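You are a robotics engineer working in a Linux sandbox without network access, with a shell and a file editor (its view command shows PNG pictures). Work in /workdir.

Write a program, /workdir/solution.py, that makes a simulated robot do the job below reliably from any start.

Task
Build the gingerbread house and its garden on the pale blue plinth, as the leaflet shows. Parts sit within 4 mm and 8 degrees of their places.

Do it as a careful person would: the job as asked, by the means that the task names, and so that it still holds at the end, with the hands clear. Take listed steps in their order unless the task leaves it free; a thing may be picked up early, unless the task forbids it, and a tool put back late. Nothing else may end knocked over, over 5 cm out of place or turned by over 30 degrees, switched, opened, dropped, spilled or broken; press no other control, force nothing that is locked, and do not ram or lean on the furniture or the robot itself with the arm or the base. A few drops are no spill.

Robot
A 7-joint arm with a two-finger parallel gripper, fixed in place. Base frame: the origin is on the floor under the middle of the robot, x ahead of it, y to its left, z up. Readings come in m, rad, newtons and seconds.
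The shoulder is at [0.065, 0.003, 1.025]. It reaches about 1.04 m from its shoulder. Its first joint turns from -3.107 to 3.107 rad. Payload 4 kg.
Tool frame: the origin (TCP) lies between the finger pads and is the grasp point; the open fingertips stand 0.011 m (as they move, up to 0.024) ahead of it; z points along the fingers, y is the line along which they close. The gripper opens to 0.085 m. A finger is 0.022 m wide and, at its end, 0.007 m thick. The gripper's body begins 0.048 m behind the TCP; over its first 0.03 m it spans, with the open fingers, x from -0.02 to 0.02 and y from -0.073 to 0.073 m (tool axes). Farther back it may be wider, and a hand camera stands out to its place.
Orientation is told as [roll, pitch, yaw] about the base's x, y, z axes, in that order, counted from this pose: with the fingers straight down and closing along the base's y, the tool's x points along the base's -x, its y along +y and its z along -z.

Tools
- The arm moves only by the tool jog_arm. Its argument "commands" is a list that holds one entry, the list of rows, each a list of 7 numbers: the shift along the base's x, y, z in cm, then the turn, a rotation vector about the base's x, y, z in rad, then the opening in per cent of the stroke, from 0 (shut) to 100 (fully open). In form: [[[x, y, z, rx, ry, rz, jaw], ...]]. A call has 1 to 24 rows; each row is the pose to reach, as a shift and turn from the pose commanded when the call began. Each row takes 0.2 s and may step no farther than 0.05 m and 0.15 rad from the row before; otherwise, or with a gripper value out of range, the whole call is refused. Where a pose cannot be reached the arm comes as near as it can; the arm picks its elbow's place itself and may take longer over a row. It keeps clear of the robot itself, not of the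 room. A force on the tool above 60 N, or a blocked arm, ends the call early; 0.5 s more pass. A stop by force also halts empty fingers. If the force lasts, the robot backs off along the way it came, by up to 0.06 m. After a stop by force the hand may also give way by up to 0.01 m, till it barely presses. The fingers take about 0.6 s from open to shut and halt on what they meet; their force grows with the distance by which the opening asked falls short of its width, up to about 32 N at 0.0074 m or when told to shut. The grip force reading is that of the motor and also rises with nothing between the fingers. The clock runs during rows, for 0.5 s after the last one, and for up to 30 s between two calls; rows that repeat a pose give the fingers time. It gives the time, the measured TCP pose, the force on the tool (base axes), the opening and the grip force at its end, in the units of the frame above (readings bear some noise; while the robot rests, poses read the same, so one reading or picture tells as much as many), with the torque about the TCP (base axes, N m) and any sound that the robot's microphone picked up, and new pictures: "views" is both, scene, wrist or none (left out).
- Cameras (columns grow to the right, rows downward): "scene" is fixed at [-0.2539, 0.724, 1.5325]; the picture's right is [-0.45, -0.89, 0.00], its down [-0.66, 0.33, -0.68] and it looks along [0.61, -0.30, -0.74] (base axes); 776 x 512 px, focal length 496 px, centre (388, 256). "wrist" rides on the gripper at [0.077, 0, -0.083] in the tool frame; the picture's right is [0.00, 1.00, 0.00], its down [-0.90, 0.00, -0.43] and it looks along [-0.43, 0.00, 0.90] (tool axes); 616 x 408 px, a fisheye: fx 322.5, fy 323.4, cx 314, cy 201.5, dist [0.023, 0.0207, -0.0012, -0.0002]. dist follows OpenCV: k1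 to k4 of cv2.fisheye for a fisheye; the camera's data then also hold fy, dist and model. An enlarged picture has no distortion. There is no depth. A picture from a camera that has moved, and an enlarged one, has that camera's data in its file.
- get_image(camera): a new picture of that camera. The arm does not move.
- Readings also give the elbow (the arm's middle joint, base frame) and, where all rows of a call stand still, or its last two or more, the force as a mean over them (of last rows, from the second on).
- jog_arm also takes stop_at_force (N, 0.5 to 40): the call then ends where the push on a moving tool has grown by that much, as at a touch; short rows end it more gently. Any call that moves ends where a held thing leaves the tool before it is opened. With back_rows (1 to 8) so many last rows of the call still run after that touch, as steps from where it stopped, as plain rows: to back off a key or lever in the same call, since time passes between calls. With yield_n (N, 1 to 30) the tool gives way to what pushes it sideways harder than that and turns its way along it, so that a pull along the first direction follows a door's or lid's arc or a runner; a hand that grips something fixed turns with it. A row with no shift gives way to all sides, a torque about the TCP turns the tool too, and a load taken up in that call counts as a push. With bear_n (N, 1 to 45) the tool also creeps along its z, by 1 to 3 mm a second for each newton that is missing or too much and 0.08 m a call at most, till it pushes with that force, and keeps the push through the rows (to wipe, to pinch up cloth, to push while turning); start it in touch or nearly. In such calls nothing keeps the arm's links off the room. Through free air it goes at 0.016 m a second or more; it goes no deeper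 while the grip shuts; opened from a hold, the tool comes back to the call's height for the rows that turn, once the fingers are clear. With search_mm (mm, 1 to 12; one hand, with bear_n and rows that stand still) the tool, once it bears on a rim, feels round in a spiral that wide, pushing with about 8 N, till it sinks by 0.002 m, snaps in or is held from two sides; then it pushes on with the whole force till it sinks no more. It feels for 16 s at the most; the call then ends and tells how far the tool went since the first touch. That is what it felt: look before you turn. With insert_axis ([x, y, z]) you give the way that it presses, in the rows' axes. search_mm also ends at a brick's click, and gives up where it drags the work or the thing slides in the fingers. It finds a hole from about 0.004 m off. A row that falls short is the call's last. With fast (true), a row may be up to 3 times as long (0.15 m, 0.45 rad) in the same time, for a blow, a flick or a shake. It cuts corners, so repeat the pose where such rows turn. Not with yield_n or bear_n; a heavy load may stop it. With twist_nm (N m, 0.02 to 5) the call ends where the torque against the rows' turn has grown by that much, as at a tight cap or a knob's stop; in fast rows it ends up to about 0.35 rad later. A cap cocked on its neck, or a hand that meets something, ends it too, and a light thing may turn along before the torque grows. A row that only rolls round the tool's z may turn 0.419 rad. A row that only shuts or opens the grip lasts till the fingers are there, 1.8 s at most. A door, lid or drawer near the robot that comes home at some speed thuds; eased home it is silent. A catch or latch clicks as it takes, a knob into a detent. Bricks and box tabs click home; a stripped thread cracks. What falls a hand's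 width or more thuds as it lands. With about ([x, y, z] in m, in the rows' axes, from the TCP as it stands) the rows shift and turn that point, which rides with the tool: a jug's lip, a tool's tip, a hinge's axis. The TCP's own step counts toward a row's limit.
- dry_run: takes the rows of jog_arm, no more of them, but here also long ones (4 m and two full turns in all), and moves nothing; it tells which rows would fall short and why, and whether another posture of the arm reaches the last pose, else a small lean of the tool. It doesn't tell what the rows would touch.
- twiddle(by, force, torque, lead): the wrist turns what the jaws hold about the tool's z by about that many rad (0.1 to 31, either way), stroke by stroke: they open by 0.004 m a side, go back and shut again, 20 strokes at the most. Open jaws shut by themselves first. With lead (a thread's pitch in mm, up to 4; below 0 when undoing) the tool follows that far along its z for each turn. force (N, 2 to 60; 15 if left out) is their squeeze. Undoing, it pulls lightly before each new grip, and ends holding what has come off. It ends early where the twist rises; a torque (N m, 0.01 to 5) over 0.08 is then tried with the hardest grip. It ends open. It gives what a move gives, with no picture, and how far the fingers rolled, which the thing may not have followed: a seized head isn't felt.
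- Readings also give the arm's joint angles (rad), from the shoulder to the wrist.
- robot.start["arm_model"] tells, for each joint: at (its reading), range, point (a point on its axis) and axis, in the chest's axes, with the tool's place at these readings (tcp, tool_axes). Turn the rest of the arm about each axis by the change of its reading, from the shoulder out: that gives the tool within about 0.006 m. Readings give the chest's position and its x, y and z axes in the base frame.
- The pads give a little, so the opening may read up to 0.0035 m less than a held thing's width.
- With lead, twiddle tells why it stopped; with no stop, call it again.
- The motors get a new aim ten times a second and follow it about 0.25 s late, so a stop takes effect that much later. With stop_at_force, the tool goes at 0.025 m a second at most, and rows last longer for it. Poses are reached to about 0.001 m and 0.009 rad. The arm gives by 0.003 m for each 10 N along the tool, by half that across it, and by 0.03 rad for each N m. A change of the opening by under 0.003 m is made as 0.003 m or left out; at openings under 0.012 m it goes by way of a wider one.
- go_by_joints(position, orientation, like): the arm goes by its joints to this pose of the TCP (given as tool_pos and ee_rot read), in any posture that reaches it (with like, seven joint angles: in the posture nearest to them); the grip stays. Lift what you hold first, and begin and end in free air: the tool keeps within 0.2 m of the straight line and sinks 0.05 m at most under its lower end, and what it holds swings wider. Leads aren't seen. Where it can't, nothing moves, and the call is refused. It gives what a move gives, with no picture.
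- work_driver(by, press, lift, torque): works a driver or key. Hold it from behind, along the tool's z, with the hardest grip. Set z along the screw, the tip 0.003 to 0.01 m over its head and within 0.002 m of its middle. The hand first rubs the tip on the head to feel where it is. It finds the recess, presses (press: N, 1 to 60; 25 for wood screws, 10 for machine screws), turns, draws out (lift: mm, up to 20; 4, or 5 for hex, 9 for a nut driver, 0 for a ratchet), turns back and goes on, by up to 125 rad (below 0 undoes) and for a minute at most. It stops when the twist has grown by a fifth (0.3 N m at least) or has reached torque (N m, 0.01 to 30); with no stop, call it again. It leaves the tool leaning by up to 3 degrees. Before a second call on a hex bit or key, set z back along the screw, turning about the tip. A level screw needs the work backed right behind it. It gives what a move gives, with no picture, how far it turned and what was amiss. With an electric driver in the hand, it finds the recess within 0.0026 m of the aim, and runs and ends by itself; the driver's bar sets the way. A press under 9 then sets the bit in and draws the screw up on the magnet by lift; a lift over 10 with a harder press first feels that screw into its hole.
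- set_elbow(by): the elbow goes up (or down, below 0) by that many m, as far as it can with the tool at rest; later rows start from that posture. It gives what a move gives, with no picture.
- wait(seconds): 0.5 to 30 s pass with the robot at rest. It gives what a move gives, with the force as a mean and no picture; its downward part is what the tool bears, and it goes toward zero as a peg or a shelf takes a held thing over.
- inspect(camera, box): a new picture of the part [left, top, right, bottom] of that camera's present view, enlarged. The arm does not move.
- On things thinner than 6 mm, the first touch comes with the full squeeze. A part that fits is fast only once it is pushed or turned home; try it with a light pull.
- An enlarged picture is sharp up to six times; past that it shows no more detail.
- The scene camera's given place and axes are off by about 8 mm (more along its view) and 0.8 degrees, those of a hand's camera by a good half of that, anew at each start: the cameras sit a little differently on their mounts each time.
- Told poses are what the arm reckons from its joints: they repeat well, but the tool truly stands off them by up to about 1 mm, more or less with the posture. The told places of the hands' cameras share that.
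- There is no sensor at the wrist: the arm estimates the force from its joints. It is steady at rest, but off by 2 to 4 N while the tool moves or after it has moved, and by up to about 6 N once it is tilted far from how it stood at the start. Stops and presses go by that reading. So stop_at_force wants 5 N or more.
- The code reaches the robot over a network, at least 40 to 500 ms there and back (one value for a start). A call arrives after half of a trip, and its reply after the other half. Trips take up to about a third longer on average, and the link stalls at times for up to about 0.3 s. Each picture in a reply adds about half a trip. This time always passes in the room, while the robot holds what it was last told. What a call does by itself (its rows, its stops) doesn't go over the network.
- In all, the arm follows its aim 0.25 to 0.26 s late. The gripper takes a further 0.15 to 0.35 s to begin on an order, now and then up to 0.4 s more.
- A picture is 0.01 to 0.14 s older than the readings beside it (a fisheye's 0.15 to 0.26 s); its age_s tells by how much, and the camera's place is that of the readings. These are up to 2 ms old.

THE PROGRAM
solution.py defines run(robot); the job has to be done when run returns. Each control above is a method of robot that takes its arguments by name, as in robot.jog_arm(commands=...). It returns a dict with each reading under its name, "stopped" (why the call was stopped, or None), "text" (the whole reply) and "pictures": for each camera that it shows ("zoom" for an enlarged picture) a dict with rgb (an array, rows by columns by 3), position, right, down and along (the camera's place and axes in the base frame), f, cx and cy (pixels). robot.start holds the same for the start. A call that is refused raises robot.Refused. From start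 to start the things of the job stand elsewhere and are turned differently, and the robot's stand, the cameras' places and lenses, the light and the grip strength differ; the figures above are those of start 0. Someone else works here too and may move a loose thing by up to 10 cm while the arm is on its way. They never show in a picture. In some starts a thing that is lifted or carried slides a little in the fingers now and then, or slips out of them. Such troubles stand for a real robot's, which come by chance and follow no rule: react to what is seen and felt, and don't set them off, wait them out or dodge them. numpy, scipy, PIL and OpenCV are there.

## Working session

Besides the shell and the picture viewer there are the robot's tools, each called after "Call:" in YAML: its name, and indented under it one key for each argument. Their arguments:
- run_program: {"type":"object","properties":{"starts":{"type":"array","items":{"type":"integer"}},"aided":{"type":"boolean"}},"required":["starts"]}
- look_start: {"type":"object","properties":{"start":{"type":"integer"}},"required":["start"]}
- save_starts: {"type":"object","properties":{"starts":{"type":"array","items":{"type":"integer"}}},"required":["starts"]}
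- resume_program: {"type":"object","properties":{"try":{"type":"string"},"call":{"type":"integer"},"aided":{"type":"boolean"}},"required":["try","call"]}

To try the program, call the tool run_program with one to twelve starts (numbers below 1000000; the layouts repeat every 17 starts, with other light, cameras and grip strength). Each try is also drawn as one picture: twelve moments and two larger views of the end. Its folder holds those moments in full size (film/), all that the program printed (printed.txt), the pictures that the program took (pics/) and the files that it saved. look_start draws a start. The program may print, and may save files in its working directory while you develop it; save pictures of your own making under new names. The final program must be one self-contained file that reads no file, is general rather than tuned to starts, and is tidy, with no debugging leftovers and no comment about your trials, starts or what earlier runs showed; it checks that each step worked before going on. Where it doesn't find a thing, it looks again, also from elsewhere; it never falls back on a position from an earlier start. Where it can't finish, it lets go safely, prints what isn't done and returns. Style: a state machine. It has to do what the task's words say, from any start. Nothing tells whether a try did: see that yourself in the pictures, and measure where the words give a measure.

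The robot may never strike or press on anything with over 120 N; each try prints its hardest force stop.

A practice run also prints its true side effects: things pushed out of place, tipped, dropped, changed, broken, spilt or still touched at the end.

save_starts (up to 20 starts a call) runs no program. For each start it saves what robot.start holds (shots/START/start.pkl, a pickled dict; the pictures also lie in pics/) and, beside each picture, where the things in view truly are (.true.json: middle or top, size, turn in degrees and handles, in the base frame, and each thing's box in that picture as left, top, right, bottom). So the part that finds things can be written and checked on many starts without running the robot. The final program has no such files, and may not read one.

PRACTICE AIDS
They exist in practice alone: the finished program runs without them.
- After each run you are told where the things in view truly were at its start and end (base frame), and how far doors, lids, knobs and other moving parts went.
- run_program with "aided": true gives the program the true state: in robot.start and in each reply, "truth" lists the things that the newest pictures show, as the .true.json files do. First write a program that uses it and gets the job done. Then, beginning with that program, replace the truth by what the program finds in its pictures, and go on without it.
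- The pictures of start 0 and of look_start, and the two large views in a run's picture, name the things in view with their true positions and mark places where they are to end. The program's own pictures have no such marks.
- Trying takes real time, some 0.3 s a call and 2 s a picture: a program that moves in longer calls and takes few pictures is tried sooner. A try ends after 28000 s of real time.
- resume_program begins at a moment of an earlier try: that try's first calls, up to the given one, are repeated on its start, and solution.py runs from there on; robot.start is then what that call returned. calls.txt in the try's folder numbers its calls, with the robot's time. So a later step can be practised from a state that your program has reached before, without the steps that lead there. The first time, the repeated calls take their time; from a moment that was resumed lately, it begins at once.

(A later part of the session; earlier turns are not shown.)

```bash
cd /workdir && cat src/i_builder.py
```

```text
# ---------------------------------------------------------------------------------------------------- the job

PLINTH_TOP = np.array(list(itertools.product(range(-95, 96, 10), range(-130, 131, 10), [0]))) * MM
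GENTLY = {"speed": 0.025, "stop_at_force": 12}
NUDGES = [(0, 0), (0, 0), (0, -0.9), (0, 0.9), (1.4, 0), (-1.4, 0)]
FOUND = 0.3
MOST_ATTEMPTS = 8


class Builder:
    """The state machine.  Each state is a method that does one step, checks it, and returns the next state."""

    def __init__(self, robot):
        self.robot = robot
        self.arm = Arm(robot)
        self.cameras = Cameras(robot, self.arm)
        self.kit = self.bench = self.planner = None
        self.part = self.plan = None
        self.holding, self.held_width, self.anchor = False, None, None
        self.drift, self.plinth_in_doubt = np.eye(4), False
        self.attempts, self.tries = collections.Counter(), collections.Counter()

    def run(self):
        state = self.find_kit
        while state is not None:
            try:
                state = state()
            except (Stopped, self.robot.Refused) as trouble:
                state = functools.partial(self.recover, trouble)

    def again(self, what, most):
        """Counts one more try at something, and tells whether that is still allowed."""
        self.tries[what] += 1
        return self.tries[what] <= most

    # ------------------------------------------------------------------------------------------------ helpers

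    def heading_of(self, point):
        x, y, _ = point - self.arm.shoulder
        return math.atan2(y, x)

    def stand_by(self, heading):
        """Brings the tool high over the table with the elbow up, toward a heading but clear of the robot's mast."""
        side, wish = -math.copysign(1, self.arm.joints[6]), np.clip(heading, -1.2, 1.2)
        for heading, reach, twist in itertools.product((wish, wish / 2), (0.44, 0.5), (1.2, 0.6, 2.0, -1.2)):
            goal = frame(self.arm.shoulder + [reach * math.cos(heading), reach * math.sin(heading), 0.03],
                         turn(UP * (heading + side * twist)) @ DOWN)
            with contextlib.suppress(self.robot.Refused):
                return self.arm.swing(goal)
        return self.arm.travel(self.arm.course(self.arm.aim, goal))

    def go(self, goal):
        """Takes the hand up, across and down to a pose, clear of everything."""
        first, *arch = self.planner.crossing(goal, self.part if self.holding else None)
        if first[2, 3] > self.arm.aim[2, 3] + 1 * MM:
            self.arm.move(first)
        self.arm.travel(arch)
        if np.linalg.norm(arch[-1][:3, 3] - goal[:3, 3]) > 0.1 * MM:
            self.arm.move(goal)

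    def balance(self, camera, views):
        """Takes the plinth's blue as the reference for a camera's colours."""
        points, bodies = placed(self.kit, PLINTH_TOP), self.bench.part_bodies() if self.bench else ()
        pixels = [view.project(points[view.sees(points, bodies)]) for view in views]
        logs = [view.sample(view.logs, seen[None])[0] for view, seen in zip(views, pixels) if len(seen)]
        self.cameras.whites[camera] = np.median(np.vstack(logs), 0)
        for view in views:
            view.white = self.cameras.whites[camera]

    def look_around(self, target, distance, count, part=None):
        """Wrist pictures of a point from several sides; enlarged ones if they are of a part."""
        views = []
        for tool in self.planner.viewpoints(target, distance, count, part):
            self.go(tool)
            self.arm.rest()
            views.append(self.cameras.whole("wrist") if part is None else self.close_up("wrist", part.body, 0.02))
        return views

    def close_up(self, camera, body, margin=0.012):
        """An enlarged picture of a body, which may lie in the hand's shadow."""
        corners = box(*zip(body.shape.low - margin, body.shape.high + margin))
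        view = self.cameras.close_up(camera, placed(body.pose, corners))
        view.shade = 1.0
        return view

    def close_ups(self, body):
        return [self.close_up(camera, body) for camera in ("wrist", "scene") if self.cameras.whites[camera] is not None]

    def track(self, part, views, pivot, usual, possible, *more):
        return track(part.body, views, self.bench.bodies(part), pivot, spread(*usual), spread(*possible), *more)

    # ------------------------------------------------------------------------------------------------ getting ready

    def find_kit(self):
        """Finds the plinth roughly, in the scene camera's picture or else in the wrist camera's."""
        heading = self.heading_of(self.arm.pose[:3, 3])
        for camera, change in (("scene", None), ("scene", 0.8), ("wrist", None), ("scene", -0.8), ("wrist", None)):
            if change is not None:
                self.stand_by(heading + change)
            result = find_plinth(self.cameras.whole(camera), self.arm.shoulder, range(0, 360, 5))
            if result.quality > 0.68:
                self.kit = result.pose
                return self.calibrate
        return self.finish

    def calibrate(self):
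        """Looks at the plinth from five sides, to learn just where it is and how the wrist camera sits."""
        self.stand_by(self.heading_of(self.arm.pose[:3, 3]))
        side, tools, views, plinths = -math.copysign(1, self.arm.joints[6]), [], [], []
        for heading, tilt in ((90, 0.15), (70, 0.7), (180, 0.3), (-90, 0.15), (-70, 0.7)):
            middle = self.kit[:3, 3]
            tool = self.cameras.tool_for(middle, 0.29, self.heading_of(middle) + side * heading * DEG, tilt)
            self.arm.travel(self.arm.course(self.arm.aim, tool))
            self.arm.rest()
            view = self.cameras.whole("wrist")
            result = fit(Body(PLINTH, self.kit), [view], spread(6, 6, 6, 1, 1, 1))
            if result.quality < 0.68:
                yaw = round(math.atan2(self.kit[1, 0], self.kit[0, 0]) / DEG)
                result = find_plinth(view, self.arm.shoulder, (yaw - 3, yaw, yaw + 3))
            result = fit(Body(PLINTH, result.pose), [view], spread(2, 2, 2, 0.7, 0.7, 0.7))
            if result.quality > 0.68:
                self.kit = result.pose
                tools.append(view.pose @ inverse(self.cameras.mount))
                views.append(view)
                plinths.append(result.pose)
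        residual = math.inf
        if len(views) > 3:
            error, self.kit, residual = calibrate(tools, views, plinths, self.cameras.mount)
        if residual > 1 * MM:
            return self.find_kit if self.again("calibration", 2) else self.finish
        self.cameras.errors["wrist"] = error
        for view in views:
            view.pose = view.pose @ error
        self.balance("wrist", views)
        self.bench = Bench(self.kit)
        self.planner = Planner(self.arm, self.cameras, self.bench)
        return functools.partial(self.survey, views)

    def register_scene(self):
        """Learns from the plinth how the scene camera sits, if it now has a good view of it."""
        view = self.close_up("scene", self.bench.plinth, 0.025)
        bodies, top = self.bench.part_bodies(), placed(self.kit, PLINTH_TOP)
        yaw = round(math.atan2(self.kit[1, 0], self.kit[0, 0]) / DEG)
        result = find_plinth(view, self.arm.shoulder, (yaw - 3, yaw, yaw + 3))
        result = fit(Body(PLINTH, result.pose), [view], spread(2, 2, 4, 0.7, 0.7, 0.7))
        correction = self.kit @ inverse(result.pose)
        view.pose, told = correction @ view.pose, view.pose
        if result.quality > 0.65 and view.sees(top, bodies).mean() > 0.75:
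            self.cameras.errors["scene"] = self.cameras.errors["scene"] @ inverse(told) @ view.pose
            self.balance("scene", [view])

    def survey(self, views=()):
        """Looks over the whole table for the parts that lie loose."""
        views = list(views)
        for side in (1, -1):
            views += self.look_around(self.bench.point(0, side * 330, MAT_Z), 0.38, 2)
            if self.cameras.whites["scene"] is None:
                self.register_scene()
            if self.cameras.whites["scene"] is not None:
                far_side = self.kit @ at(y=-side * 300)
                views.append(self.cameras.close_up("scene", placed(far_side, box(210, 230, 20) * MM)))
        for part in self.bench.parts:
            if part.pose is None:
                merit, pose = self.bench.locate(part, views)
                part.pose = pose if merit > FOUND else None
        return self.choose

    def follow_plinth(self, views):
        """Measures the plinth again, since it may have been pushed."""
        bench = self.bench
        for _ in range(2):
            merit, pose = track(bench.plinth, views, bench.part_bodies(), bench.plinth.pose,
                                spread(3, 3, 0.01, 0.001, 0.001, 1), spread(15, 15, 0.01, 0.001, 0.001, 5.5))
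            if merit > 0.2 and farthest_shift(PLINTH, bench.plinth.pose, pose) > 1.5 * MM:
                bench.move_plinth(pose)

    def check_plinth(self):
        """Looks from three sides whether the plinth is still where it was."""
        self.plinth_in_doubt = False
        self.follow_plinth(self.look_around(self.bench.plinth.middle, 0.3, 3))
        return self.choose

    # ------------------------------------------------------------------------------------------------ one part

    def choose(self):
        """Takes up the first part that is not in its place yet."""
        if self.plinth_in_doubt:
            return self.check_plinth
        self.part = next((part for part in self.bench.parts if not part.done), None)
        if self.part is None:
            return self.review
        self.tries.clear()
        self.attempts[self.part.name] += 1
        if self.attempts[self.part.name] > MOST_ATTEMPTS:
            return self.finish
        if self.part.pose is None:
            return self.search
        return self.reach if self.part.home is not None and self.attempts[self.part.name] == 1 else self.examine

    def search(self, around=None):
        """Looks for the part near a point, and then all over the table."""
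        part, bench, finding = self.part, self.bench, NOTHING
        part.pose = None
        if around is not None:
            around = bench.ground(around)
            views = self.look_around(around, 0.3, 3)
            finding = best_of([bench.locate(part, views, around), *bench.seatings(part, views)])
        if finding.merit < FOUND:
            distance = 0.3 + 0.03 * (self.attempts[part.name] % 3)
            views = [view for y in (-430, -220, 0, 220, 430)
                     for view in self.look_around(bench.point(0, y, 0), distance, 2)]
            finding = best_of([finding, bench.locate(part, views), *bench.seatings(part, views)])
        if finding.merit < part.seen:
            return self.choose
        part.pose = finding.pose
        return self.examine

    def examine(self):
        """Measures the part from close by, from two sides."""
        part, bench, place = self.part, self.bench, self.part.body.middle
        views = self.look_around(place, 0.2, 2, part)
        finding = bench.settled(part, self.track(part, views, frame(place), (2, 2, 2, 3.5, 3.5, 4), (4, 4, 2, 4, 4, 8)))
        if finding.merit < 0.6:
            finding = best_of([finding, bench.at_rest(part, views, bench.ground(place)), *bench.seatings(part, views)])
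        if finding.merit < (FOUND if part.home is None and self.tries["search"] < 2 else part.seen):
            part.misses.append(place)
            return functools.partial(self.search, place) if self.again("search", 3) else self.choose
        part.pose = finding.pose
        if np.linalg.norm(part.body.middle - place) > 15 * MM and self.again("examine", 3):
            return self.examine
        part.done = bench.sits_right(part, part.pose)
        return self.choose if part.done else self.reach

    def sight_part(self):
        """Measures the part under the hand again, and tells the finding."""
        self.arm.rest()
        views, pivot = [self.close_up("wrist", self.part.body)], frame(self.part.body.middle)
        return self.track(self.part, views, pivot, (1.2, 1.2, 0.5, 1, 1, 2), (4, 4, 0.5, 1, 1, 5))

    def reach(self):
        """Plans the part's move, or first the removal of what rests on it, and brings the open fingers down."""
        part = self.part = self.bench.topmost(self.part)
        self.plan = self.planner.removal(part) if part.done else self.planner.plan(part)
        if self.plan is None:
            return self.choose
        part.pose, self.arm.opening = self.plan.pick.pose, self.plan.pick.opening
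        self.go(raised(part.pose @ self.plan.grasp.pose, 45))
        merit, pose = self.sight_part()
        moved = farthest_shift(part.shape, part.pose, pose)
        if merit > part.seen:
            part.pose = pose
        if merit < part.seen or moved > 6 * MM:
            return self.examine if self.again("reach", 3) else self.choose
        tool = part.pose @ self.plan.grasp.pose
        self.arm.move(raised(tool, 32), tool, **GENTLY)
        return self.grip

    def grip(self):
        """Closes the fingers on the part, no harder than it needs; a plate has to stand midway between them."""
        part, arm, grip = self.part, self.arm, self.plan.grasp.grip
        merit, pose = self.sight_part()
        if merit > part.seen:
            if np.linalg.norm(pose[:3, 3] - part.pose[:3, 3]) > 5 * MM:
                return self.let_go
            part.pose = pose
            aside = placed(inverse(arm.pose) @ pose @ self.plan.grasp.pose, 12 * MM * UP)[1]
            if grip is PLATE_GRIP and abs(aside) > 0.5 * MM:
                arm.move(shifted(arm.aim, aside * arm.pose[:3, 1]), **GENTLY)
        for count, shortfall in enumerate(grip.shortfalls):
            if count:
                arm.grip(grip.width + 6)
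            arm.grip(grip.width - shortfall)
            if arm.squeeze > grip.harmful:
                break
            if arm.squeeze > grip.firm * max(0.5, 1 - 0.12 * count) and arm.width < grip.width + 2.5:
                part.held, part.done = inverse(arm.pose) @ part.pose, False
                self.holding, self.held_width, self.anchor = True, arm.width, part.held
                if part.home is not None and self.attempts[part.name] == 1 and not self.tries:
                    part.home[:2, 3] = (inverse(self.kit) @ part.pose)[:2, 3]
                return self.lift
        return self.let_go

    def lift(self):
        """Lifts the part out of its slot or off the table."""
        start = self.arm.aim
        free = self.arm.feel(raised(start, 32), GENTLY["speed"], GENTLY["stop_at_force"])
        if (not free or self.arm.squeeze < 0.4) and not self.sight_held():
            return self.lost
        if free:
            return self.carry
        self.arm.feel(start, 0.02, 6)
        return self.let_go

    def carry(self):
        """Carries the part to where its way into its place begins."""
        self.go(self.plan.place.route[0] @ inverse(self.part.held))
        return self.approach

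    def sight_plinth(self):
        """Measures over the plinth how far the tool truly stands off its told pose."""
        plinth = self.bench.plinth
        pose, quality = fit(plinth, [self.cameras.whole("wrist")], spread(0.7, 0.7, 0.7, 0.1, 0.1, 0.2),
                            self.bench.part_bodies())
        self.plinth_in_doubt |= quality < 0.3 or farthest_shift(PLINTH, plinth.pose, pose) > 3 * MM
        return plinth.pose @ inverse(pose) if quality > 0.4 else np.eye(4)

    def sight_held(self, suspects=()):
        """Measures the part in the hand, and tells whether it is still held.

        Each fit starts from where the part was gripped or has last clearly slid to, so that errors don't add up.
        Between the pads a part turns, or slides up or down, much more readily than it slides sideways.
        """
        part, arm, grip = self.part, self.arm, self.plan.grasp.grip
        arm.rest()
        self.drift = self.sight_plinth() if self.plan.final else np.eye(4)
        tool = self.drift @ arm.pose
        part.pose = tool @ self.anchor
        views = self.close_ups(part.body)
        views[0].pose = self.drift @ views[0].pose
        for view in views:
            view.blockers[0].pose = tool
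        usual, possible = np.array([(0.5, 0.4, 1.5, 0.7, 2, 1.2), (2.2, 0.5, 4, 0.7, 6, 1.5)]) * grip.play
        pads = tool @ at(z=fingertip(grip.width) - 8, pitch=math.atan2(-tool[2, 0], -tool[2, 2]) / DEG)
        merit, pose = self.track(part, views, pads, usual, possible, 3.5, suspects)
        change = motion_of(inverse(part.pose) @ pose)
        slid = np.linalg.norm(change[:3]) > 2.5 * MM or np.linalg.norm(change[3:]) > 3 * DEG
        if merit > 0.8 * part.seen:
            part.held = inverse(tool) @ pose
            self.anchor = part.held if slid else self.anchor
        part.pose = tool @ part.held
        in_the_air = merit > FOUND and gaps([part.body], self.bench.bodies(part), ROOMY).min() > 4 * MM
        return arm.squeeze > 0.9 or in_the_air or merit > part.seen and (arm.squeeze > 0.4 or not slid)

    def tool_at(self, pose):
        """The pose to tell the arm for the held part to be at a pose."""
        return inverse(self.drift) @ pose @ inverse(self.part.held)

    def approach(self):
        """Brings the part right over its place."""
        if not self.sight_held():
            return self.lost
        for pose in self.plan.place.route:
            self.arm.move(self.tool_at(pose), speed=0.06, stop_at_force=12)
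        return self.align

    def align(self):
        """Measures the part over its place until it stands true."""
        if not self.sight_held():
            return self.lost
        if self.arm.width > self.held_width + 1.2:
            raise Stopped(f"the {self.part.name} is caught and pries the fingers open")
        entry = self.tool_at(self.plan.place.route[-1])
        miss = motion_of(inverse(entry @ self.part.held) @ self.arm.pose @ self.part.held)
        if (np.linalg.norm(miss[:2]) > 1.2 * MM or np.linalg.norm(miss[3:]) > 2 * DEG) and self.again("align", 8):
            self.arm.move(entry, **GENTLY)
            return self.align
        return self.insert

    def headroom(self, pose):
        """How many mm short of a pose the held part must stay for the fingers to keep off everything."""
        fingers, bodies = hand(round(self.arm.width), False), self.bench.bodies(self.part)
        return next((rise for rise in range(6) if gaps([Body(fingers, raised(pose, rise) @ inverse(self.part.held))],
                                                       bodies, MM).min() > 0), 6)

    def insert(self):
        """Lets the part down by stages, checking at each that it has gone in and not stayed on a rim."""
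        place, (x, y) = self.plan.place, NUDGES[self.tries["level miss"]]
        goal = place.goal @ at(x + np.clip(1.3 * self.tries["tilted miss"], -2.6, 2.6), y)
        wedges = self.part.kind.wedges if self.plan.grasp.grip is PLATE_GRIP else ()
        self.arm.move(self.tool_at(raised(goal, place.stages[0] - 1.5)), **GENTLY)
        for height in place.stages[1:]:
            target = raised(goal, height + self.headroom(raised(goal, height)))
            tool = shifted(self.arm.aim, (self.tool_at(target) - self.arm.aim)[2, 3] * UP)
            self.arm.feel(tool, 0.012, 8)
            if not self.sight_held([place.goal @ wedge for wedge in wedges]):
                return self.lost
            held_back = height != place.stages[-1] and (self.arm.pose - tool)[2, 3] > 3 * MM
            if held_back or (inverse(target) @ self.part.pose)[2, 3] > 3 * MM:
                return self.withdraw
        return self.release

    def withdraw(self):
        """Lifts a part that did not go in, for another try: toward its lower end, if the other stayed on a rim."""
        tilt = motion_of(inverse(self.plan.place.goal) @ self.part.pose)[4]
        self.tries.update({"tilted miss": np.sign(tilt)} if abs(tilt) > 2.5 * DEG else {"level miss": 1})
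        retry = self.again("insert", len(NUDGES) - 1)
        if not retry and not self.plan.final:
            return self.release
        rise = (self.tool_at(self.plan.place.route[-1]) - self.arm.aim)[2, 3]
        self.arm.move(shifted(self.arm.aim, max(0.0, rise + 1 * MM) * UP), speed=0.03)
        return self.align if retry else self.set_aside

    def release(self):
        """Opens the fingers and draws them off the part."""
        place = self.plan.place
        self.part.pose, self.holding = place.goal, False
        self.arm.grip(place.opening)
        self.arm.move(shifted(self.arm.aim, place.retreat), speed=0.05, stop_at_force=12)
        return self.check if self.plan.final else self.choose

    def confirm(self, part, views):
        """Measures a part that should be in its place, and notes whether it clearly is."""
        findings = [self.track(part, views, part.pose, (1.2, 1.2, 1.2, 2, 2, 2), (3, 3, 3, 3, 3, 3))]
        findings += self.bench.seatings(part, views) if part.kind.wedges else []
        merit, pose = best_of(findings)
        doubt = best_of(finding for finding in findings if not self.bench.sits_right(part, finding.pose)).merit
        part.pose = pose if merit > part.seen else part.pose
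        part.done = merit > 2 * part.seen and doubt < 0.85 * merit

    def check(self):
        """Looks whether the part has stayed in its place."""
        self.arm.rest()
        self.confirm(self.part, self.close_ups(self.part.body))
        if not self.part.done:
            self.beware(self.plan.place.goal)
        return self.choose

    # ------------------------------------------------------------------------------------------------ trouble

    def beware(self, pose):
        """Bears in mind that the present grasp did not work with the part at a pose."""
        self.part.mishaps.append(pose @ self.plan.grasp.pose)

    def back_out(self):
        """Takes a held part that is over or in its place back along its way in."""
        entry, *way_out = map(self.tool_at, self.plan.place.route[::-1])
        x, y, rise = (entry - self.arm.aim)[:3, 3]
        if math.hypot(x, y) < 8 * MM and rise > -8 * MM:
            self.arm.move(shifted(self.arm.aim, max(0.0, rise) * UP), *way_out, **GENTLY)

    def let_go(self):
        """Opens the fingers where they are, and lifts them clear."""
        self.holding = False
        self.beware(self.plan.pick.pose)
        self.arm.grip(self.plan.pick.opening)
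        self.arm.move(raised(self.arm.aim, 50), speed=0.05)
        return self.choose

    def lost(self):
        """The part has left the fingers."""
        print(f"the {self.part.name} has left the fingers")
        self.holding, self.part.pose, place = False, None, self.arm.pose[:3, 3]
        self.beware(self.plan.pick.pose)
        self.arm.grip(self.plan.place.opening)
        self.arm.move(raised(self.arm.aim, 45), speed=0.05, stop_at_force=12)
        return functools.partial(self.search, place) if self.again("loss", 2) else self.choose

    def set_aside(self):
        """Takes a part that will not go into its place to the rack or to a free spot, for a new grasp."""
        self.beware(self.plan.place.goal)
        self.back_out()
        place = self.planner.refuge(self.part, self.plan.grasp)
        if place is None:
            return self.finish
        self.plan = self.plan._replace(place=place, final=False)
        self.tries.clear()
        return self.carry

    def recover(self, trouble):
        """After a move that ended early: backs off, and goes on from what the hand then holds."""
        print(f"stopped: {trouble}")
        if not self.again("recovery", 6):
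            return self.finish
        if self.holding and not self.sight_held():
            return self.lost
        if not self.holding and self.plan is not None:
            self.arm.opening = max(self.arm.opening, self.plan.place.opening)
        self.arm.back_off()
        if self.bench is None:
            return self.find_kit
        if self.part is None and not any(part.done for part in self.bench.parts):
            return self.survey
        if self.holding:
            self.back_out()
            return self.set_aside if self.tries["recovery"] > 2 and self.plan.final else self.carry
        if self.plan is not None and self.part is not None:
            self.beware(self.plan.pick.pose)
        return self.choose

    # ------------------------------------------------------------------------------------------------ the end

    def review(self):
        """Looks over the house from several sides, and takes up again whatever is no longer in its place."""
        self.attempts["review"] += 1
        if self.attempts["review"] > 2:
            return self.finish
        views = [view for y in (-60, 60) for view in self.look_around(self.bench.point(0, y, 25), 0.26, 3)]
        self.follow_plinth(views)
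        for part in self.bench.parts:
            if part.home is None or self.bench.topmost(part) is part:
                self.confirm(part, views)
        return self.finish if all(part.done for part in self.bench.parts) else self.choose

    def finish(self):
        """Leaves the hand empty and clear of the house, and tells what is not done."""
        with contextlib.suppress(Stopped, self.robot.Refused):
            if self.holding:
                bottom = placed(self.arm.pose @ self.part.held, self.part.shape.corners)[:, 2].min()
                drop = bottom - self.bench.ground(self.arm.pose[:3, 3])[2]
                self.arm.feel(shifted(self.arm.aim, -drop * UP), 0.02, 5)
                self.holding = False
                self.arm.grip(self.plan.place.opening)
                self.arm.move(raised(self.arm.aim, 50), speed=0.05)
        with contextlib.suppress(Stopped, self.robot.Refused):
            for tool in self.planner.viewpoints(self.bench.point(-60, -250, 0), 0.36, 1) if self.planner else ():
                self.go(tool)
        missing = [part.name for part in (self.bench.parts if self.bench else parts_in_order()) if not part.done]
        print(f"not done: {', '.join(missing)}" if missing else "the house and its garden are built")


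def run(robot):
    Builder(robot).run()
```

```bash
cd /workdir && for s in 143 153; do echo == $s; grep -n -B14 -A8 ' lost ' runs/052_start$s/log.txt | cut -c1-230; done; echo == 149; grep -n -B14 -A8 ' lost ' runs/052_start149/log.txt | cut -c1-230
```

```text
== 143
214-   fit82 confirm PANEL m0.57 d[ 0.  -0.5  0.7][ 0.8 -0.1 -0.2]
215-[337 t662 c128] choose right roof panel w27.1 g0.1 F[2. 1. 0.] off[ 0.  -0.5  0.7][ 0.8 -0.1 -0.2] done=True
216-[337 t662 c128] examine ridge roll w27.1 g0.1 F[2. 1. 0.] 
217-   fit83 examine ROLL m0.57 d[0.3 0.2 2.2][-1.5  0.1  0.3]
218-   at_rest ridge roll m0.58 [ -55. -235.  -10.] up[-0. -0.  1.] x[ 0. -1. -0.]
219-   seatings ridge roll 0.00+ [0. 0. 0.][0. 0. 0.]
220-[343 t674 c129] reach ridge roll w27.1 g0.1 F[ 1. -1. -1.] 
221-   fit84 sight_part ROLL m0.49 d[0.8 0.4 0.3][ 0.  -1.1  0. ]
222-[349 t711 c149] grip  w27.1 g0.1 F[ 1. -0.  0.] plan 2.2 g0.2 pk0.3 z[-0.  0. -1.] x[ 0. -1. -0.] -> z[-0. -0. -1.] x[ 1. -0.  0.] r2 True
223-   fit85 sight_part ROLL m0.37 d[-0.2 -0.2  0.1][0.  0.2 0.1]
224-   ask 13.1 -> 13.9/1.0
225-[352 t715 c149] lift  w13.9 g1.0 F[1. 0. 0.] 
226-   fit86 sight_held PLINTH q0.63 d[0.  1.  0.3][ 0.  -0.   0.1]
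227-   fit87 sight_held ROLL m0.22 d[ -5.6   0.8 -12.3][ 0.3 18.8 -0.5]
228:[357 t719 c150] lost  w13.2 g0.1 F[ 1. -0. -1.] 
229-[359 t727 c150] search ridge roll w23.1 g0.1 F[ 2. -0.  1.] 
230-   at_rest ridge roll m0.51 [ -55. -235.  -10.] up[0. 0. 1.] x[0. 1. 0.]
231-   at_rest ridge roll m0.00 
232-   at_rest ridge roll m0.00 
233-   at_rest ridge roll m0.00 [-200. -384.  -15.] up[0. 0. 1.] x[0.1 1.  0. ]
234-   at_rest ridge roll m0.01 [-177. -226.  -16.] up[0. 0. 1.] x[-0.  1.  0.]
235-   locate ridge roll m0.51 [ -55. -235.  -10.] up[0. 0. 1.] x[0. 1. 0.]
236-   seatings ridge roll 0.00+ [-0.2  0.  -0.5][-0.   1.3  0.2]
== 153
191-[284 t448 c97] choose right roof panel w27.2 g0.1 F[-0.  1.  2.] off[-0.2 -0.2  1.1][ 0.4  0.1 -0.5] done=True
192-[284 t448 c97] examine ridge roll w27.2 g0.1 F[-0.  1.  2.] 
193-   fit76 examine ROLL m0.59 d[-0.   0.5  1.7][-0.5  0.1  0.2]
194-   at_rest ridge roll m0.61 [ -56. -235.  -10.] up[-0.  0.  1.] x[ 0. -1. -0.]
195-   seatings ridge roll 0.00+ [0. 0. 0.][0. 0. 0.]
196-[291 t460 c98] reach ridge roll w27.2 g0.1 F[-1. -0.  2.] 
197-   fit77 sight_part ROLL m0.51 d[-0.4  0.2  0.5][-0.   1.6  0. ]
198-[297 t492 c114] grip  w27.2 g0.0 F[0. 0. 2.] plan 1.9 g0.2 pk0.3 z[ 0.  0. -1.] x[ 0. -1. -0.] -> z[-0. -0. -1.] x[ 1. -0.  0.] r2 True
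199-   fit78 sight_part ROLL m0.42 d[-0.1 -0.2  0.1][-0.  -0.1  0.1]
200-   ask 13.1 -> 13.3/0.7
201-   ask 12.9 -> 13.7/1.1
202-[302 t499 c115] lift  w13.7 g1.1 F[0. 0. 2.] 
203-   fit79 sight_held PLINTH q0.65 d[-0.3  1.1  0.5][-0. -0.  0.]
204-   fit80 sight_held ROLL m0.08 d[ 0.1 -1.3 -0.6][-0.4  0.1  0.2]
205:[307 t502 c115] lost  w13.3 g0.1 F[-0.  2.  1.] 
206-[309 t508 c115] search ridge roll w23.1 g0.0 F[0. 1. 0.] 
207-   at_rest ridge roll m0.57 [ -55. -235.  -10.] up[ 0. -0.  1.] x[-0.  1.  0.]
208-   at_rest ridge roll m0.00 
209-   at_rest ridge roll m0.00 [-152. -191.  -10.] up[-0.  0.  1.] x[-1.   0.3 -0. ]
210-   at_rest ridge roll m0.00 [-215. -367.  -16.] up[-0.  0.  1.] x[ 0. -1. -0.]
211-   locate ridge roll m0.57 [ -55. -235.  -10.] up[ 0. -0.  1.] x[-0.  1.  0.]
212-   seatings ridge roll 0.00+ [0. 0. 0.][0. 0. 0.]
213-[322 t527 c116] examine ridge roll w23.1 g0.0 F[-1.  1. -0.] 
== 149
166-   fit64 confirm PANEL m0.42 d[ 0.4 -0.4  1.9][-1.8 -1.   0.6]
167-[238 t441 c96] choose left roof panel w27.3 g0.0 F[ 1.  1. -1.] off[ 0.4 -0.4  1.9][-1.8 -1.   0.6] done=True
168-[238 t441 c96] examine right roof panel w27.3 g0.0 F[ 1.  1. -1.] 
169-   fit65 examine PANEL m0.70 d[ 0.  -1.3  0. ][-0.4 -0.6 -0.1]
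170-[245 t457 c96] reach right roof panel w27.3 g0.0 F[0. 1. 0.] 
171-   fit66 sight_part PANEL m0.75 d[-0.5 -0.1  0.8][-0.4 -0.2 -0.1]
172-[249 t468 c96] grip  w31.2 g0.0 F[-0.  0.  1.] plan 0.1 g0.0 pk0.0 z[ 0.  0. -1.] x[ 0.6 -0.8  0. ] -> z[ 0.   0.6 -0.8] x[ 1.  0. -0.] r2 True
173-   fit67 sight_part PANEL m0.78 d[-0.2  0.1  0. ][-0.1  0.1 -0. ]
174-   ask 16.0 -> 18.0/3.9
175-   ask 15.5 -> 18.0/6.0
176-[254 t476 c96] lift  w18.0 g6.0 F[0. 0. 1.] 
177-   STOPPED jog_arm stopped in row 9: the held thing left the tool; the commanded pose is  [0.6511, 0.3419, 0.7894] [-0.6, -1.3, -2.7] 0.0156 0.0
178-   fit68 sight_held PLINTH q0.74 d[-0.2  0.3  0.4][-0.  -0.   0.1]
179-   fit69 sight_held PANEL m0.02 d[-0.3  0.4  0.2][-0.   1.2 -0.4]
180:[259 t479 c97] lost  w15.6 g0.1 F[-0. -1. -3.] 
181-[261 t486 c97] search right roof panel w27.5 g0.0 F[-0.  2. -2.] 
182-   at_rest right roof panel m0.65 [ 102. -239.   -7.] up[-0. -0.  1.] x[ 0.6 -0.8 -0. ]
183-   at_rest right roof panel m0.08 [ 138. -291.   -7.] up[0. 0. 1.] x[-0.6  0.8  0. ]
184-   at_rest right roof panel m0.04 [  65. -186.   -7.] up[-0. -0.  1.] x[ 0.6 -0.8 -0. ]
185-   locate right roof panel m0.65 [ 102. -239.   -7.] up[-0. -0.  1.] x[ 0.6 -0.8 -0. ]
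186-   seatings right roof panel 0.07- [ 0.2 -4.7 -0.1][-1.3  0.4 -1.5]
187-[272 t508 c99] examine right roof panel w27.5 g0.1 F[-0.  2.  0.] 
188-   fit70 examine PANEL m0.68 d[-0.2 -0.   1.3][ 1.3 -0.5  0.1]
```

```bash
cd /workdir && cat src/f_parts.py
```

```text
# ---------------------------------------------------------------------------------------------------- the parts

# A grip is a width in mm, how many mm short of it the jaws are driven at each try, the force that then holds,
# how freely the part may shift in it, along and about the axes of the pads, and the force that may have harmed it.
Grip = collections.namedtuple("Grip", "width shortfalls firm play harmful", defaults=[1.0, math.inf])
Grasp = collections.namedtuple("Grasp", "pose grip cost")
# Twins are turns that leave a part the same, rests the ways it can lie, stages the heights by which it is let down,
# and wedges the ways it can stick in the mouth of its socket.
Kind = collections.namedtuple("Kind", "shape colour grasps twins rests stages wedges", defaults=[()])

# Plates break, and gumdrops and the wafer roll dent in a hard grip, so the jaws only just close on them.
# A candy stick is hard to see between the fingers, but bears a grip in which it hardly shifts.
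PLATE_GRIP = Grip(PLATE, (0.5, 0.5, 0.5, 0.5, 0.6, 0.6, 0.7, 0.8), 2.2, harmful=12)
GUMDROP_GRIP = Grip(18, (1.2, 1.4, 1.4, 1.5, 1.6), 1.9, (0.35, 1, 1, 1, 0.35, 1))
CANDY_GRIP = Grip(10, (3.0, 3.5, 4.0), 9.0, 0.25)
ROLL_GRIP = Grip(14, (0.95, 1.05, 1.1, 1.1, 1.1, 1.15), 0.8)
KNOB_GRIP = Grip(18, (2.0, 2.5, 3.0), 6.5)
CHIMNEY_FACE_GRIP, CHIMNEY_SIDE_GRIP = (Grip(width, (1.5, 2.0, 2.5), 5.5) for width in (22, 36))
TAB_STAGES = (TAB_DEPTH + 4, TAB_DEPTH - 5, 0)
GUMDROP_DEPTH = 13.0


def grasps(grip, heights, leans=(0,), across=0, offsets=(0,), past=0, cost=0.0):
    """Ways to hold a part with a grip.

    The fingertips reach `past` mm beyond one of the heights, best the first; the tool leans in the plane of its pads.
    """
    return [Grasp(at(yaw=across) @ at(x=offset, z=height, pitch=lean) @ at(yaw=side, roll=180)
                  @ at(z=past - fingertip(grip.width)), grip,
                  cost + min(3.0, (lean / 30) ** 2) + abs(height - heights[0]) / 5 + abs(offset) / 25)
            for height, lean, offset, side in itertools.product(
                heights, sorted({sign * lean for lean in leans for sign in (1, -1)}), offsets, (0, 180))]


def spins(count):
    return [at(yaw=360 * k / count) for k in range(count)]


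def on_rim(shape):
    """The ways a plate can stand with one end of its tab, or with both, on the rim of its slot."""
    x, _, z = shape.corners.T / MM
    if z.min() > -1:
        return []
    shoulder, foot = x[np.abs(z) < 0.1].max(), x[z < 0.1 - TAB_DEPTH].max()
    tilt = math.atan2(TAB_DEPTH, shoulder + foot) / DEG
    return [at(x=end * shoulder, pitch=end * tilt) @ at(x=-end * shoulder) for end in (1, -1)] + [at(z=TAB_DEPTH)]


def plate_kind(shape, colour, heights, twins=1, stages=TAB_STAGES, offsets=(0,)):
    holds = grasps(PLATE_GRIP, heights, (0, 12, 22, 32, 42), offsets=offsets)
    return Kind(shape, colour, holds, spins(twins), [at(roll=90)], stages, on_rim(shape))


def gumdrop_kind(shape, colour):
    holds = (grasps(GUMDROP_GRIP, (12,), (0, 12)) + grasps(GUMDROP_GRIP, (10.5,), (24, 35, 48, 56))
             + grasps(GUMDROP_GRIP, (12,), (72, 90, 108), past=3))
    return Kind(shape, colour, holds, spins(24), [at(), at(pitch=90)], (GUMDROP_DEPTH + 4, GUMDROP_DEPTH - 8.5),
                [spin @ at(z=GUMDROP_DEPTH, pitch=29) @ at(z=-3) for spin in spins(10)])


WALLS = plate_kind(WALL, "ginger", (29, 35), 2, offsets=(0, 8, -8, 16, -16, 26, -26))
DARK_TREES = plate_kind(DARK_TREE, "fir", (26, 30), 2)
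LIGHT_TREES = plate_kind(LIGHT_TREE, "lime", (51.5, 54), 2, (54, 43, 18, 0))
FENCES = plate_kind(FENCE, "wafer", (6, 10), 2)
CANDIES = Kind(CANDY, "icing", grasps(CANDY_GRIP, (24,), (0, 15, 30)) + grasps(CANDY_GRIP, (32,), (64,), past=-0.8),
               spins(24), [at(pitch=90)], TAB_STAGES)
PANELS = Kind(PANEL, "ginger", [grasp for across, cost in ((0, 0), (45, 0.8), (90, 1.2), (135, 0.8))
                                for height, lean in ((7.5, 0), (10, 15), (12.5, 30))
                                for grasp in grasps(KNOB_GRIP, (height,), (lean,), across, cost=cost + lean / 12)],
              spins(2), [at()], (16, 0))
ROLLS = Kind(ROLL, "wafer", [grasp for heights, lean in (((-3, -2.2), 0), ((-2,), 12), ((-0.5,), 24), ((1.5,), 36))
                             for grasp in grasps(ROLL_GRIP, heights, (lean,), offsets=(0, 14, -14, 28, -28, 36, -36))],
             [spin @ at(roll=angle) for spin in spins(2) for angle in (0, 11, -11)], [at()], (10, 0))
CHIMNEYS = Kind(CHIMNEY, "chocolate", grasps(CHIMNEY_FACE_GRIP, (20.5, 24), (0, 15, 45))
                + grasps(CHIMNEY_SIDE_GRIP, (20.5, 16), (0, 15, 45), 90, cost=0.3)
                + grasps(CHIMNEY_FACE_GRIP, (25,), (70, 90, 110, 135), past=2)
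                + grasps(CHIMNEY_SIDE_GRIP, (20,), (70, 90, 110, 135, 180), 90, past=2),
                spins(2), [at(), at(roll=90), at(pitch=90), at(roll=180)], (23, 0))


def lying(shape, rest, place):
    """The pose of a shape that is turned as `rest` and lies on a level surface, with its middle over a place."""
    middle, lowest = placed(rest, shape.middle), placed(rest, shape.corners)[:, 2].min()
    return shifted(rest, place - [middle[0], middle[1], lowest])


class Part:
    """One part of the house: where the kit offers it, where it belongs on the plinth, and where it is.

    A finding of it counts from the merit `seen` on; pale parts take on the plinth's blue and never rate high.
    `mishaps` are the tool's poses at which something went wrong, `misses` the places where it was sought in vain.
    """

    def __init__(self, name, kind, goal, home=None):
        self.name, self.kind, self.shape, self.goal, self.home = name, kind, kind.shape, goal, home
        self.pose, self.held, self.done = None, None, False
        self.seen = 0.09 if self.shape in (FENCE, CANDY) else 0.15
        self.mishaps, self.misses = [], []

    @property
    def body(self):
        return Body(self.shape, self.pose)


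def parts_in_order():
    """The parts in the order of the leaflet's steps."""
    def racked(x, y):
        return at(x, y, 0, -90)

    def roof(side):
        return at(30, 0, RIDGE_Z, roll=-side * ROOF_SLOPE) @ at(y=side * 33.8)

    return [
        Part("door gable", plate_kind(DOOR_GABLE, "ginger", (63,)), at(-16, 0, 0, -90), racked(55, 235)),
        Part("window gable", plate_kind(WINDOW_GABLE, "ginger", (63,)), at(76, 0, 0, -90), racked(100, 235)),
        Part("right wall", WALLS, at(30, -46.5), racked(55, 360)),
        Part("left wall", WALLS, at(30, 46.5), racked(100, 360)),
        Part("left roof panel", PANELS, roof(1)),
        Part("right roof panel", PANELS, roof(-1)),
        Part("ridge roll", ROLLS, at(30, 0, 99)),
        Part("chimney", CHIMNEYS, at(62, 0, 89, 90)),
        Part("right dark tree half", DARK_TREES, at(40, -106, 0, -90), racked(10, 285)),
        Part("left dark tree half", DARK_TREES, at(40, 106, 0, -90), racked(10, 370)),
        Part("left light tree half", LIGHT_TREES, at(40, 106), at(-120, -200, MAT_Z + 1, -90)),
        Part("right light tree half", LIGHT_TREES, at(40, -106), at(-120, -285, MAT_Z + 1, -90)),
        Part("door", plate_kind(DOOR, "crimson", (16, 20), 2, offsets=(0, 5, -5)), at(-40, -18), racked(10, 200)),
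        Part("figure", plate_kind(FIGURE, "ginger", (28, 33)), at(-40, 75, 0, -90), racked(-35, 200)),
        Part("orange gumdrop", gumdrop_kind(ORANGE_GUMDROP, "orange"), at(-42, -70, -GUMDROP_DEPTH)),
        Part("purple gumdrop", gumdrop_kind(PURPLE_GUMDROP, "purple"), at(-42, -108, -GUMDROP_DEPTH)),
        Part("right candy stick", CANDIES, at(-86, -30), racked(-110, 330)),
        Part("left candy stick", CANDIES, at(-86, 30), racked(-110, 380)),
        Part("right fence", FENCES, at(-86, -75, 0, -90), racked(-35, 285)),
        Part("left fence", FENCES, at(-86, 75, 0, -90), racked(-35, 370))]


# The table, the mat, the rack, the candy sticks' stand, the light trees' stands and the roll's cradle.
FIXTURES = [Shape([(corners, "wood") for corners in pieces]) for pieces in (
    [box((-400, 500), 900, (-60, TABLE_Z))], [box((-170, 130), 420, (TABLE_Z, MAT_Z))],
    [box((-55, 120), (165, 410), (MAT_Z, -1))], [box((-130, -90), (310, 400), (MAT_Z, -1))],
    [box(x, y, (MAT_Z, z)) + [-120, place, 0] for place in (-200, -285) for x, y, z in ((12, 3.5, 8), (10, 21, -11))],
    [box(2.5, 2.5, (MAT_Z, -12)) + [x, y, 0] for x in (-65, -45) for y in (-195, -275)])]


class Bench:
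    """What is known of the kit on the table."""

    def __init__(self, kit):
        self.kit, self.parts = kit, parts_in_order()
        self.plinth = Body(PLINTH, kit)
        self.fixtures = [self.plinth] + [Body(shape, kit) for shape in FIXTURES]
        for part in self.parts:
            part.pose = None if part.home is None else kit @ part.home

    def point(self, x, y, z):
        return placed(self.kit, np.array([x, y, z]) * MM)

    def goal(self, part):
        return self.plinth.pose @ part.goal

    def move_plinth(self, pose):
        """Notes that the plinth has slid to a pose, with all that stands on it."""
        for part in self.parts:
            if part.done:
                part.pose = pose @ inverse(self.plinth.pose) @ part.pose
        self.plinth.pose = pose

    def part_bodies(self, but=None):
        return [part.body for part in self.parts if part is not but and part.pose is not None]

    def bodies(self, but=None):
        return self.fixtures + self.part_bodies(but)

    def leaflet(self, behind=()):
        """The space that is left to the leaflet, which leans back behind the mat and behind the given points."""
        foot = max([130, *(placed(inverse(self.kit), point)[0] / MM + 12 for point in behind)])
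        return Body(LEAFLET_SPACE, self.kit @ at(foot, 0, TABLE_Z))

    def ground(self, point):
        """The point on the plinth, the rack, the mat or the table that lies under or over a point."""
        x, y, _ = placed(inverse(self.kit), point)
        tops = [placed(self.kit, [x, y, body.shape.high[2]]) for body in self.fixtures[:5]]
        solid = [top for top, body in zip(tops, self.fixtures) if body.distance(top[None], MM) < 0.5 * MM]
        return max([placed(self.kit, [x, y, TABLE_Z * MM]), *solid], key=lambda top: top[2])

    def sightings(self, part, views, around=None, count=5):
        """The places where the pictures best agree on a patch of the part's colour, over the table or near a point."""
        cell, others = 4 * MM, self.part_bodies(part)
        xs, ys = np.arange(-0.25, 0.28, cell), np.arange(-0.64, 0.64, cell)
        if around is not None:
            xs, ys = (np.arange(-0.16, 0.16, cell) + middle for middle in placed(inverse(self.kit), around)[:2])
        plane, votes, voters = self.kit @ at(z=-7), 0.0, 0.5
        for view in views:
            logs, inside = view.flattened(view.logs, plane, xs, ys)
            free = inside * view.flattened(view.free_of(others), plane, xs, ys)[0]
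            votes, voters = votes + free * likeness(logs - view.white, part.kind.colour), voters + free
        size, grid = np.sort(part.shape.high - part.shape.low), np.stack(np.meshgrid(xs, ys), -1)
        chart = cv2.GaussianBlur(votes / voters, (0, 0), 0.25 * size[1] / cell)
        for _ in range(count):
            strength, place = chart.max(), grid.reshape(-1, 2)[chart.argmax()]
            if strength < 0.06:
                return
            for _ in range(6):
                patch = np.linalg.norm(grid - place, axis=2) < part.shape.radius + 2 * cell
                place = np.average(grid[patch], 0, np.maximum(chart[patch] - 0.4 * strength, 1e-9))
            chart[patch | (chart == strength)] = 0
            yield self.ground(placed(plane, [*place, 0]))

    def measure(self, part, pose, views, mm):
        """Measures a part that may lie so many mm from a pose."""
        body = Body(part.shape, pose)
        finding = measure(body, views, self.bodies(part), spread(mm, mm, 2, 3.5, 3.5, 2 * mm), frame(body.middle))
        return self.settled(part, finding)

    def settled(self, part, finding):
        """A finding, brought onto the surface that the part lies on, unless the part may stick in its socket.

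        One that has the part sunk into the plinth beside that socket counts for less.
        """
        shape, (pose, feet) = part.shape, levelled(part.shape, finding.pose)
        gap = min(body.distance(feet, 5 * MM) for body in self.fixtures[:5])
        if abs(gap) < 4.5 * MM and np.linalg.norm((pose - self.goal(part))[:2, 3]) > 8 * MM:
            pose = shifted(pose, -gap * UP)
        corners = placed(inverse(self.plinth.pose) @ pose, shape.corners)
        sunk = (PLINTH.distance(corners) < -1.5 * MM) & (shape.distance(placed(inverse(part.goal), corners)) > 3 * MM)
        return Finding(finding.merit / (2 if sunk.any() else 1), pose)

    def props(self, place, reach):
        """How a thing at a place may lean on a step within its reach: its tilts, each with the floor under it."""
        for way in (self.kit @ spins(4))[:, :3, 0]:
            floor, step = (self.ground(place + side * reach * way)[2] for side in (-1, 1))
            for span in (1.5 * reach, 0.8 * reach) if step - floor > 10 * MM else ():
                tilt = turn(np.cross(way, UP) * math.asin(min(0.8, (step - floor) / span)))
                yield frame(rotation=tilt), np.r_[place[:2], floor]

    def at_rest(self, part, views, place):
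        """The best finding of a part near a place, in any of the ways that it can lie there, flat or propped up."""
        others, shape = self.bodies(part), part.shape
        views = [view for view in views if view.sees(place[None] + 10 * MM * UP, others)[0]]
        views = sorted(views, key=lambda view: np.linalg.norm(view.eye - place) / view.focal[0])[:5]
        steps = np.linspace(-1, 1, 5) * max(7 * MM, 0.2 * shape.radius)
        shifts, best = np.array(list(itertools.product(steps, steps, [0]))), NOTHING
        for tilt, floor in [(np.eye(4), place), *self.props(place, shape.radius)] if views else ():
            for rest in part.kind.rests:
                poses = [lying(shape, tilt @ spin @ rest, floor) for spin in spins(24)]
                scores = np.array([agreement(Body(shape, pose), views, (), shifts) for pose in poses])
                starts = [shifted(poses[k], shifts[scores[k].argmax()]) for k in np.argsort(-scores.max(1))[:3]]
                best = best_of([best, *(self.measure(part, start, views, 3.5) for start in starts)])
            if not 0.05 < best.merit < 0.4:
                break
        return best

    def seatings(self, part, views):
        """Findings of a part in its place in the house, wedged over that as far as there is room, and in the kit."""
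        goal, others = self.goal(part), self.part_bodies(part)
        seats = [goal] + [goal @ wedge for wedge in part.kind.wedges
                          if gaps([Body(part.shape, goal @ wedge)], others, MM).min() > -2 * MM]
        seats += [] if part.home is None else [self.kit @ part.home]
        return [self.measure(part, seat, views, 2) for seat in seats]

    def locate(self, part, views, around=None):
        """The best finding of a part that lies loose, anywhere or near a point.

        A place at which a close look has not borne the part out counts only as a last resort.
        """
        def weighed(place):
            finding = self.at_rest(part, views, place)
            doubtful = any(np.linalg.norm((place - miss)[:2]) < 0.6 * part.shape.radius for miss in part.misses)
            return finding._replace(merit=min(finding.merit, 0.2)) if doubtful else finding

        return best_of(map(weighed, self.sightings(part, views, around)))

    def sits_right(self, part, pose):
        """Whether a part at a pose is within what the task allows of its place, with some margin."""
        goal = self.goal(part)
        miss = np.linalg.norm(placed(pose - goal, part.shape.middle))
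        axes = [0] if part.shape is ROLL else [2] if len(part.kind.twins) > 2 else [0, 2]
        return miss < 3.4 * MM and all(abs(goal[:3, axis] @ pose[:3, axis]) > math.cos(7 * DEG) for axis in axes)

    def topmost(self, part):
        """The topmost of the placed parts that rest on a part and on each other, or else the part itself."""
        lifted = Body(part.shape, shifted(part.pose, 6 * MM * UP))
        resting = [other for other in self.parts[self.parts.index(part) + 1:]
                   if other.done and gaps([lifted], [other.body], MM)[0] < -2 * MM]
        return self.topmost(resting[-1]) if resting else part
```

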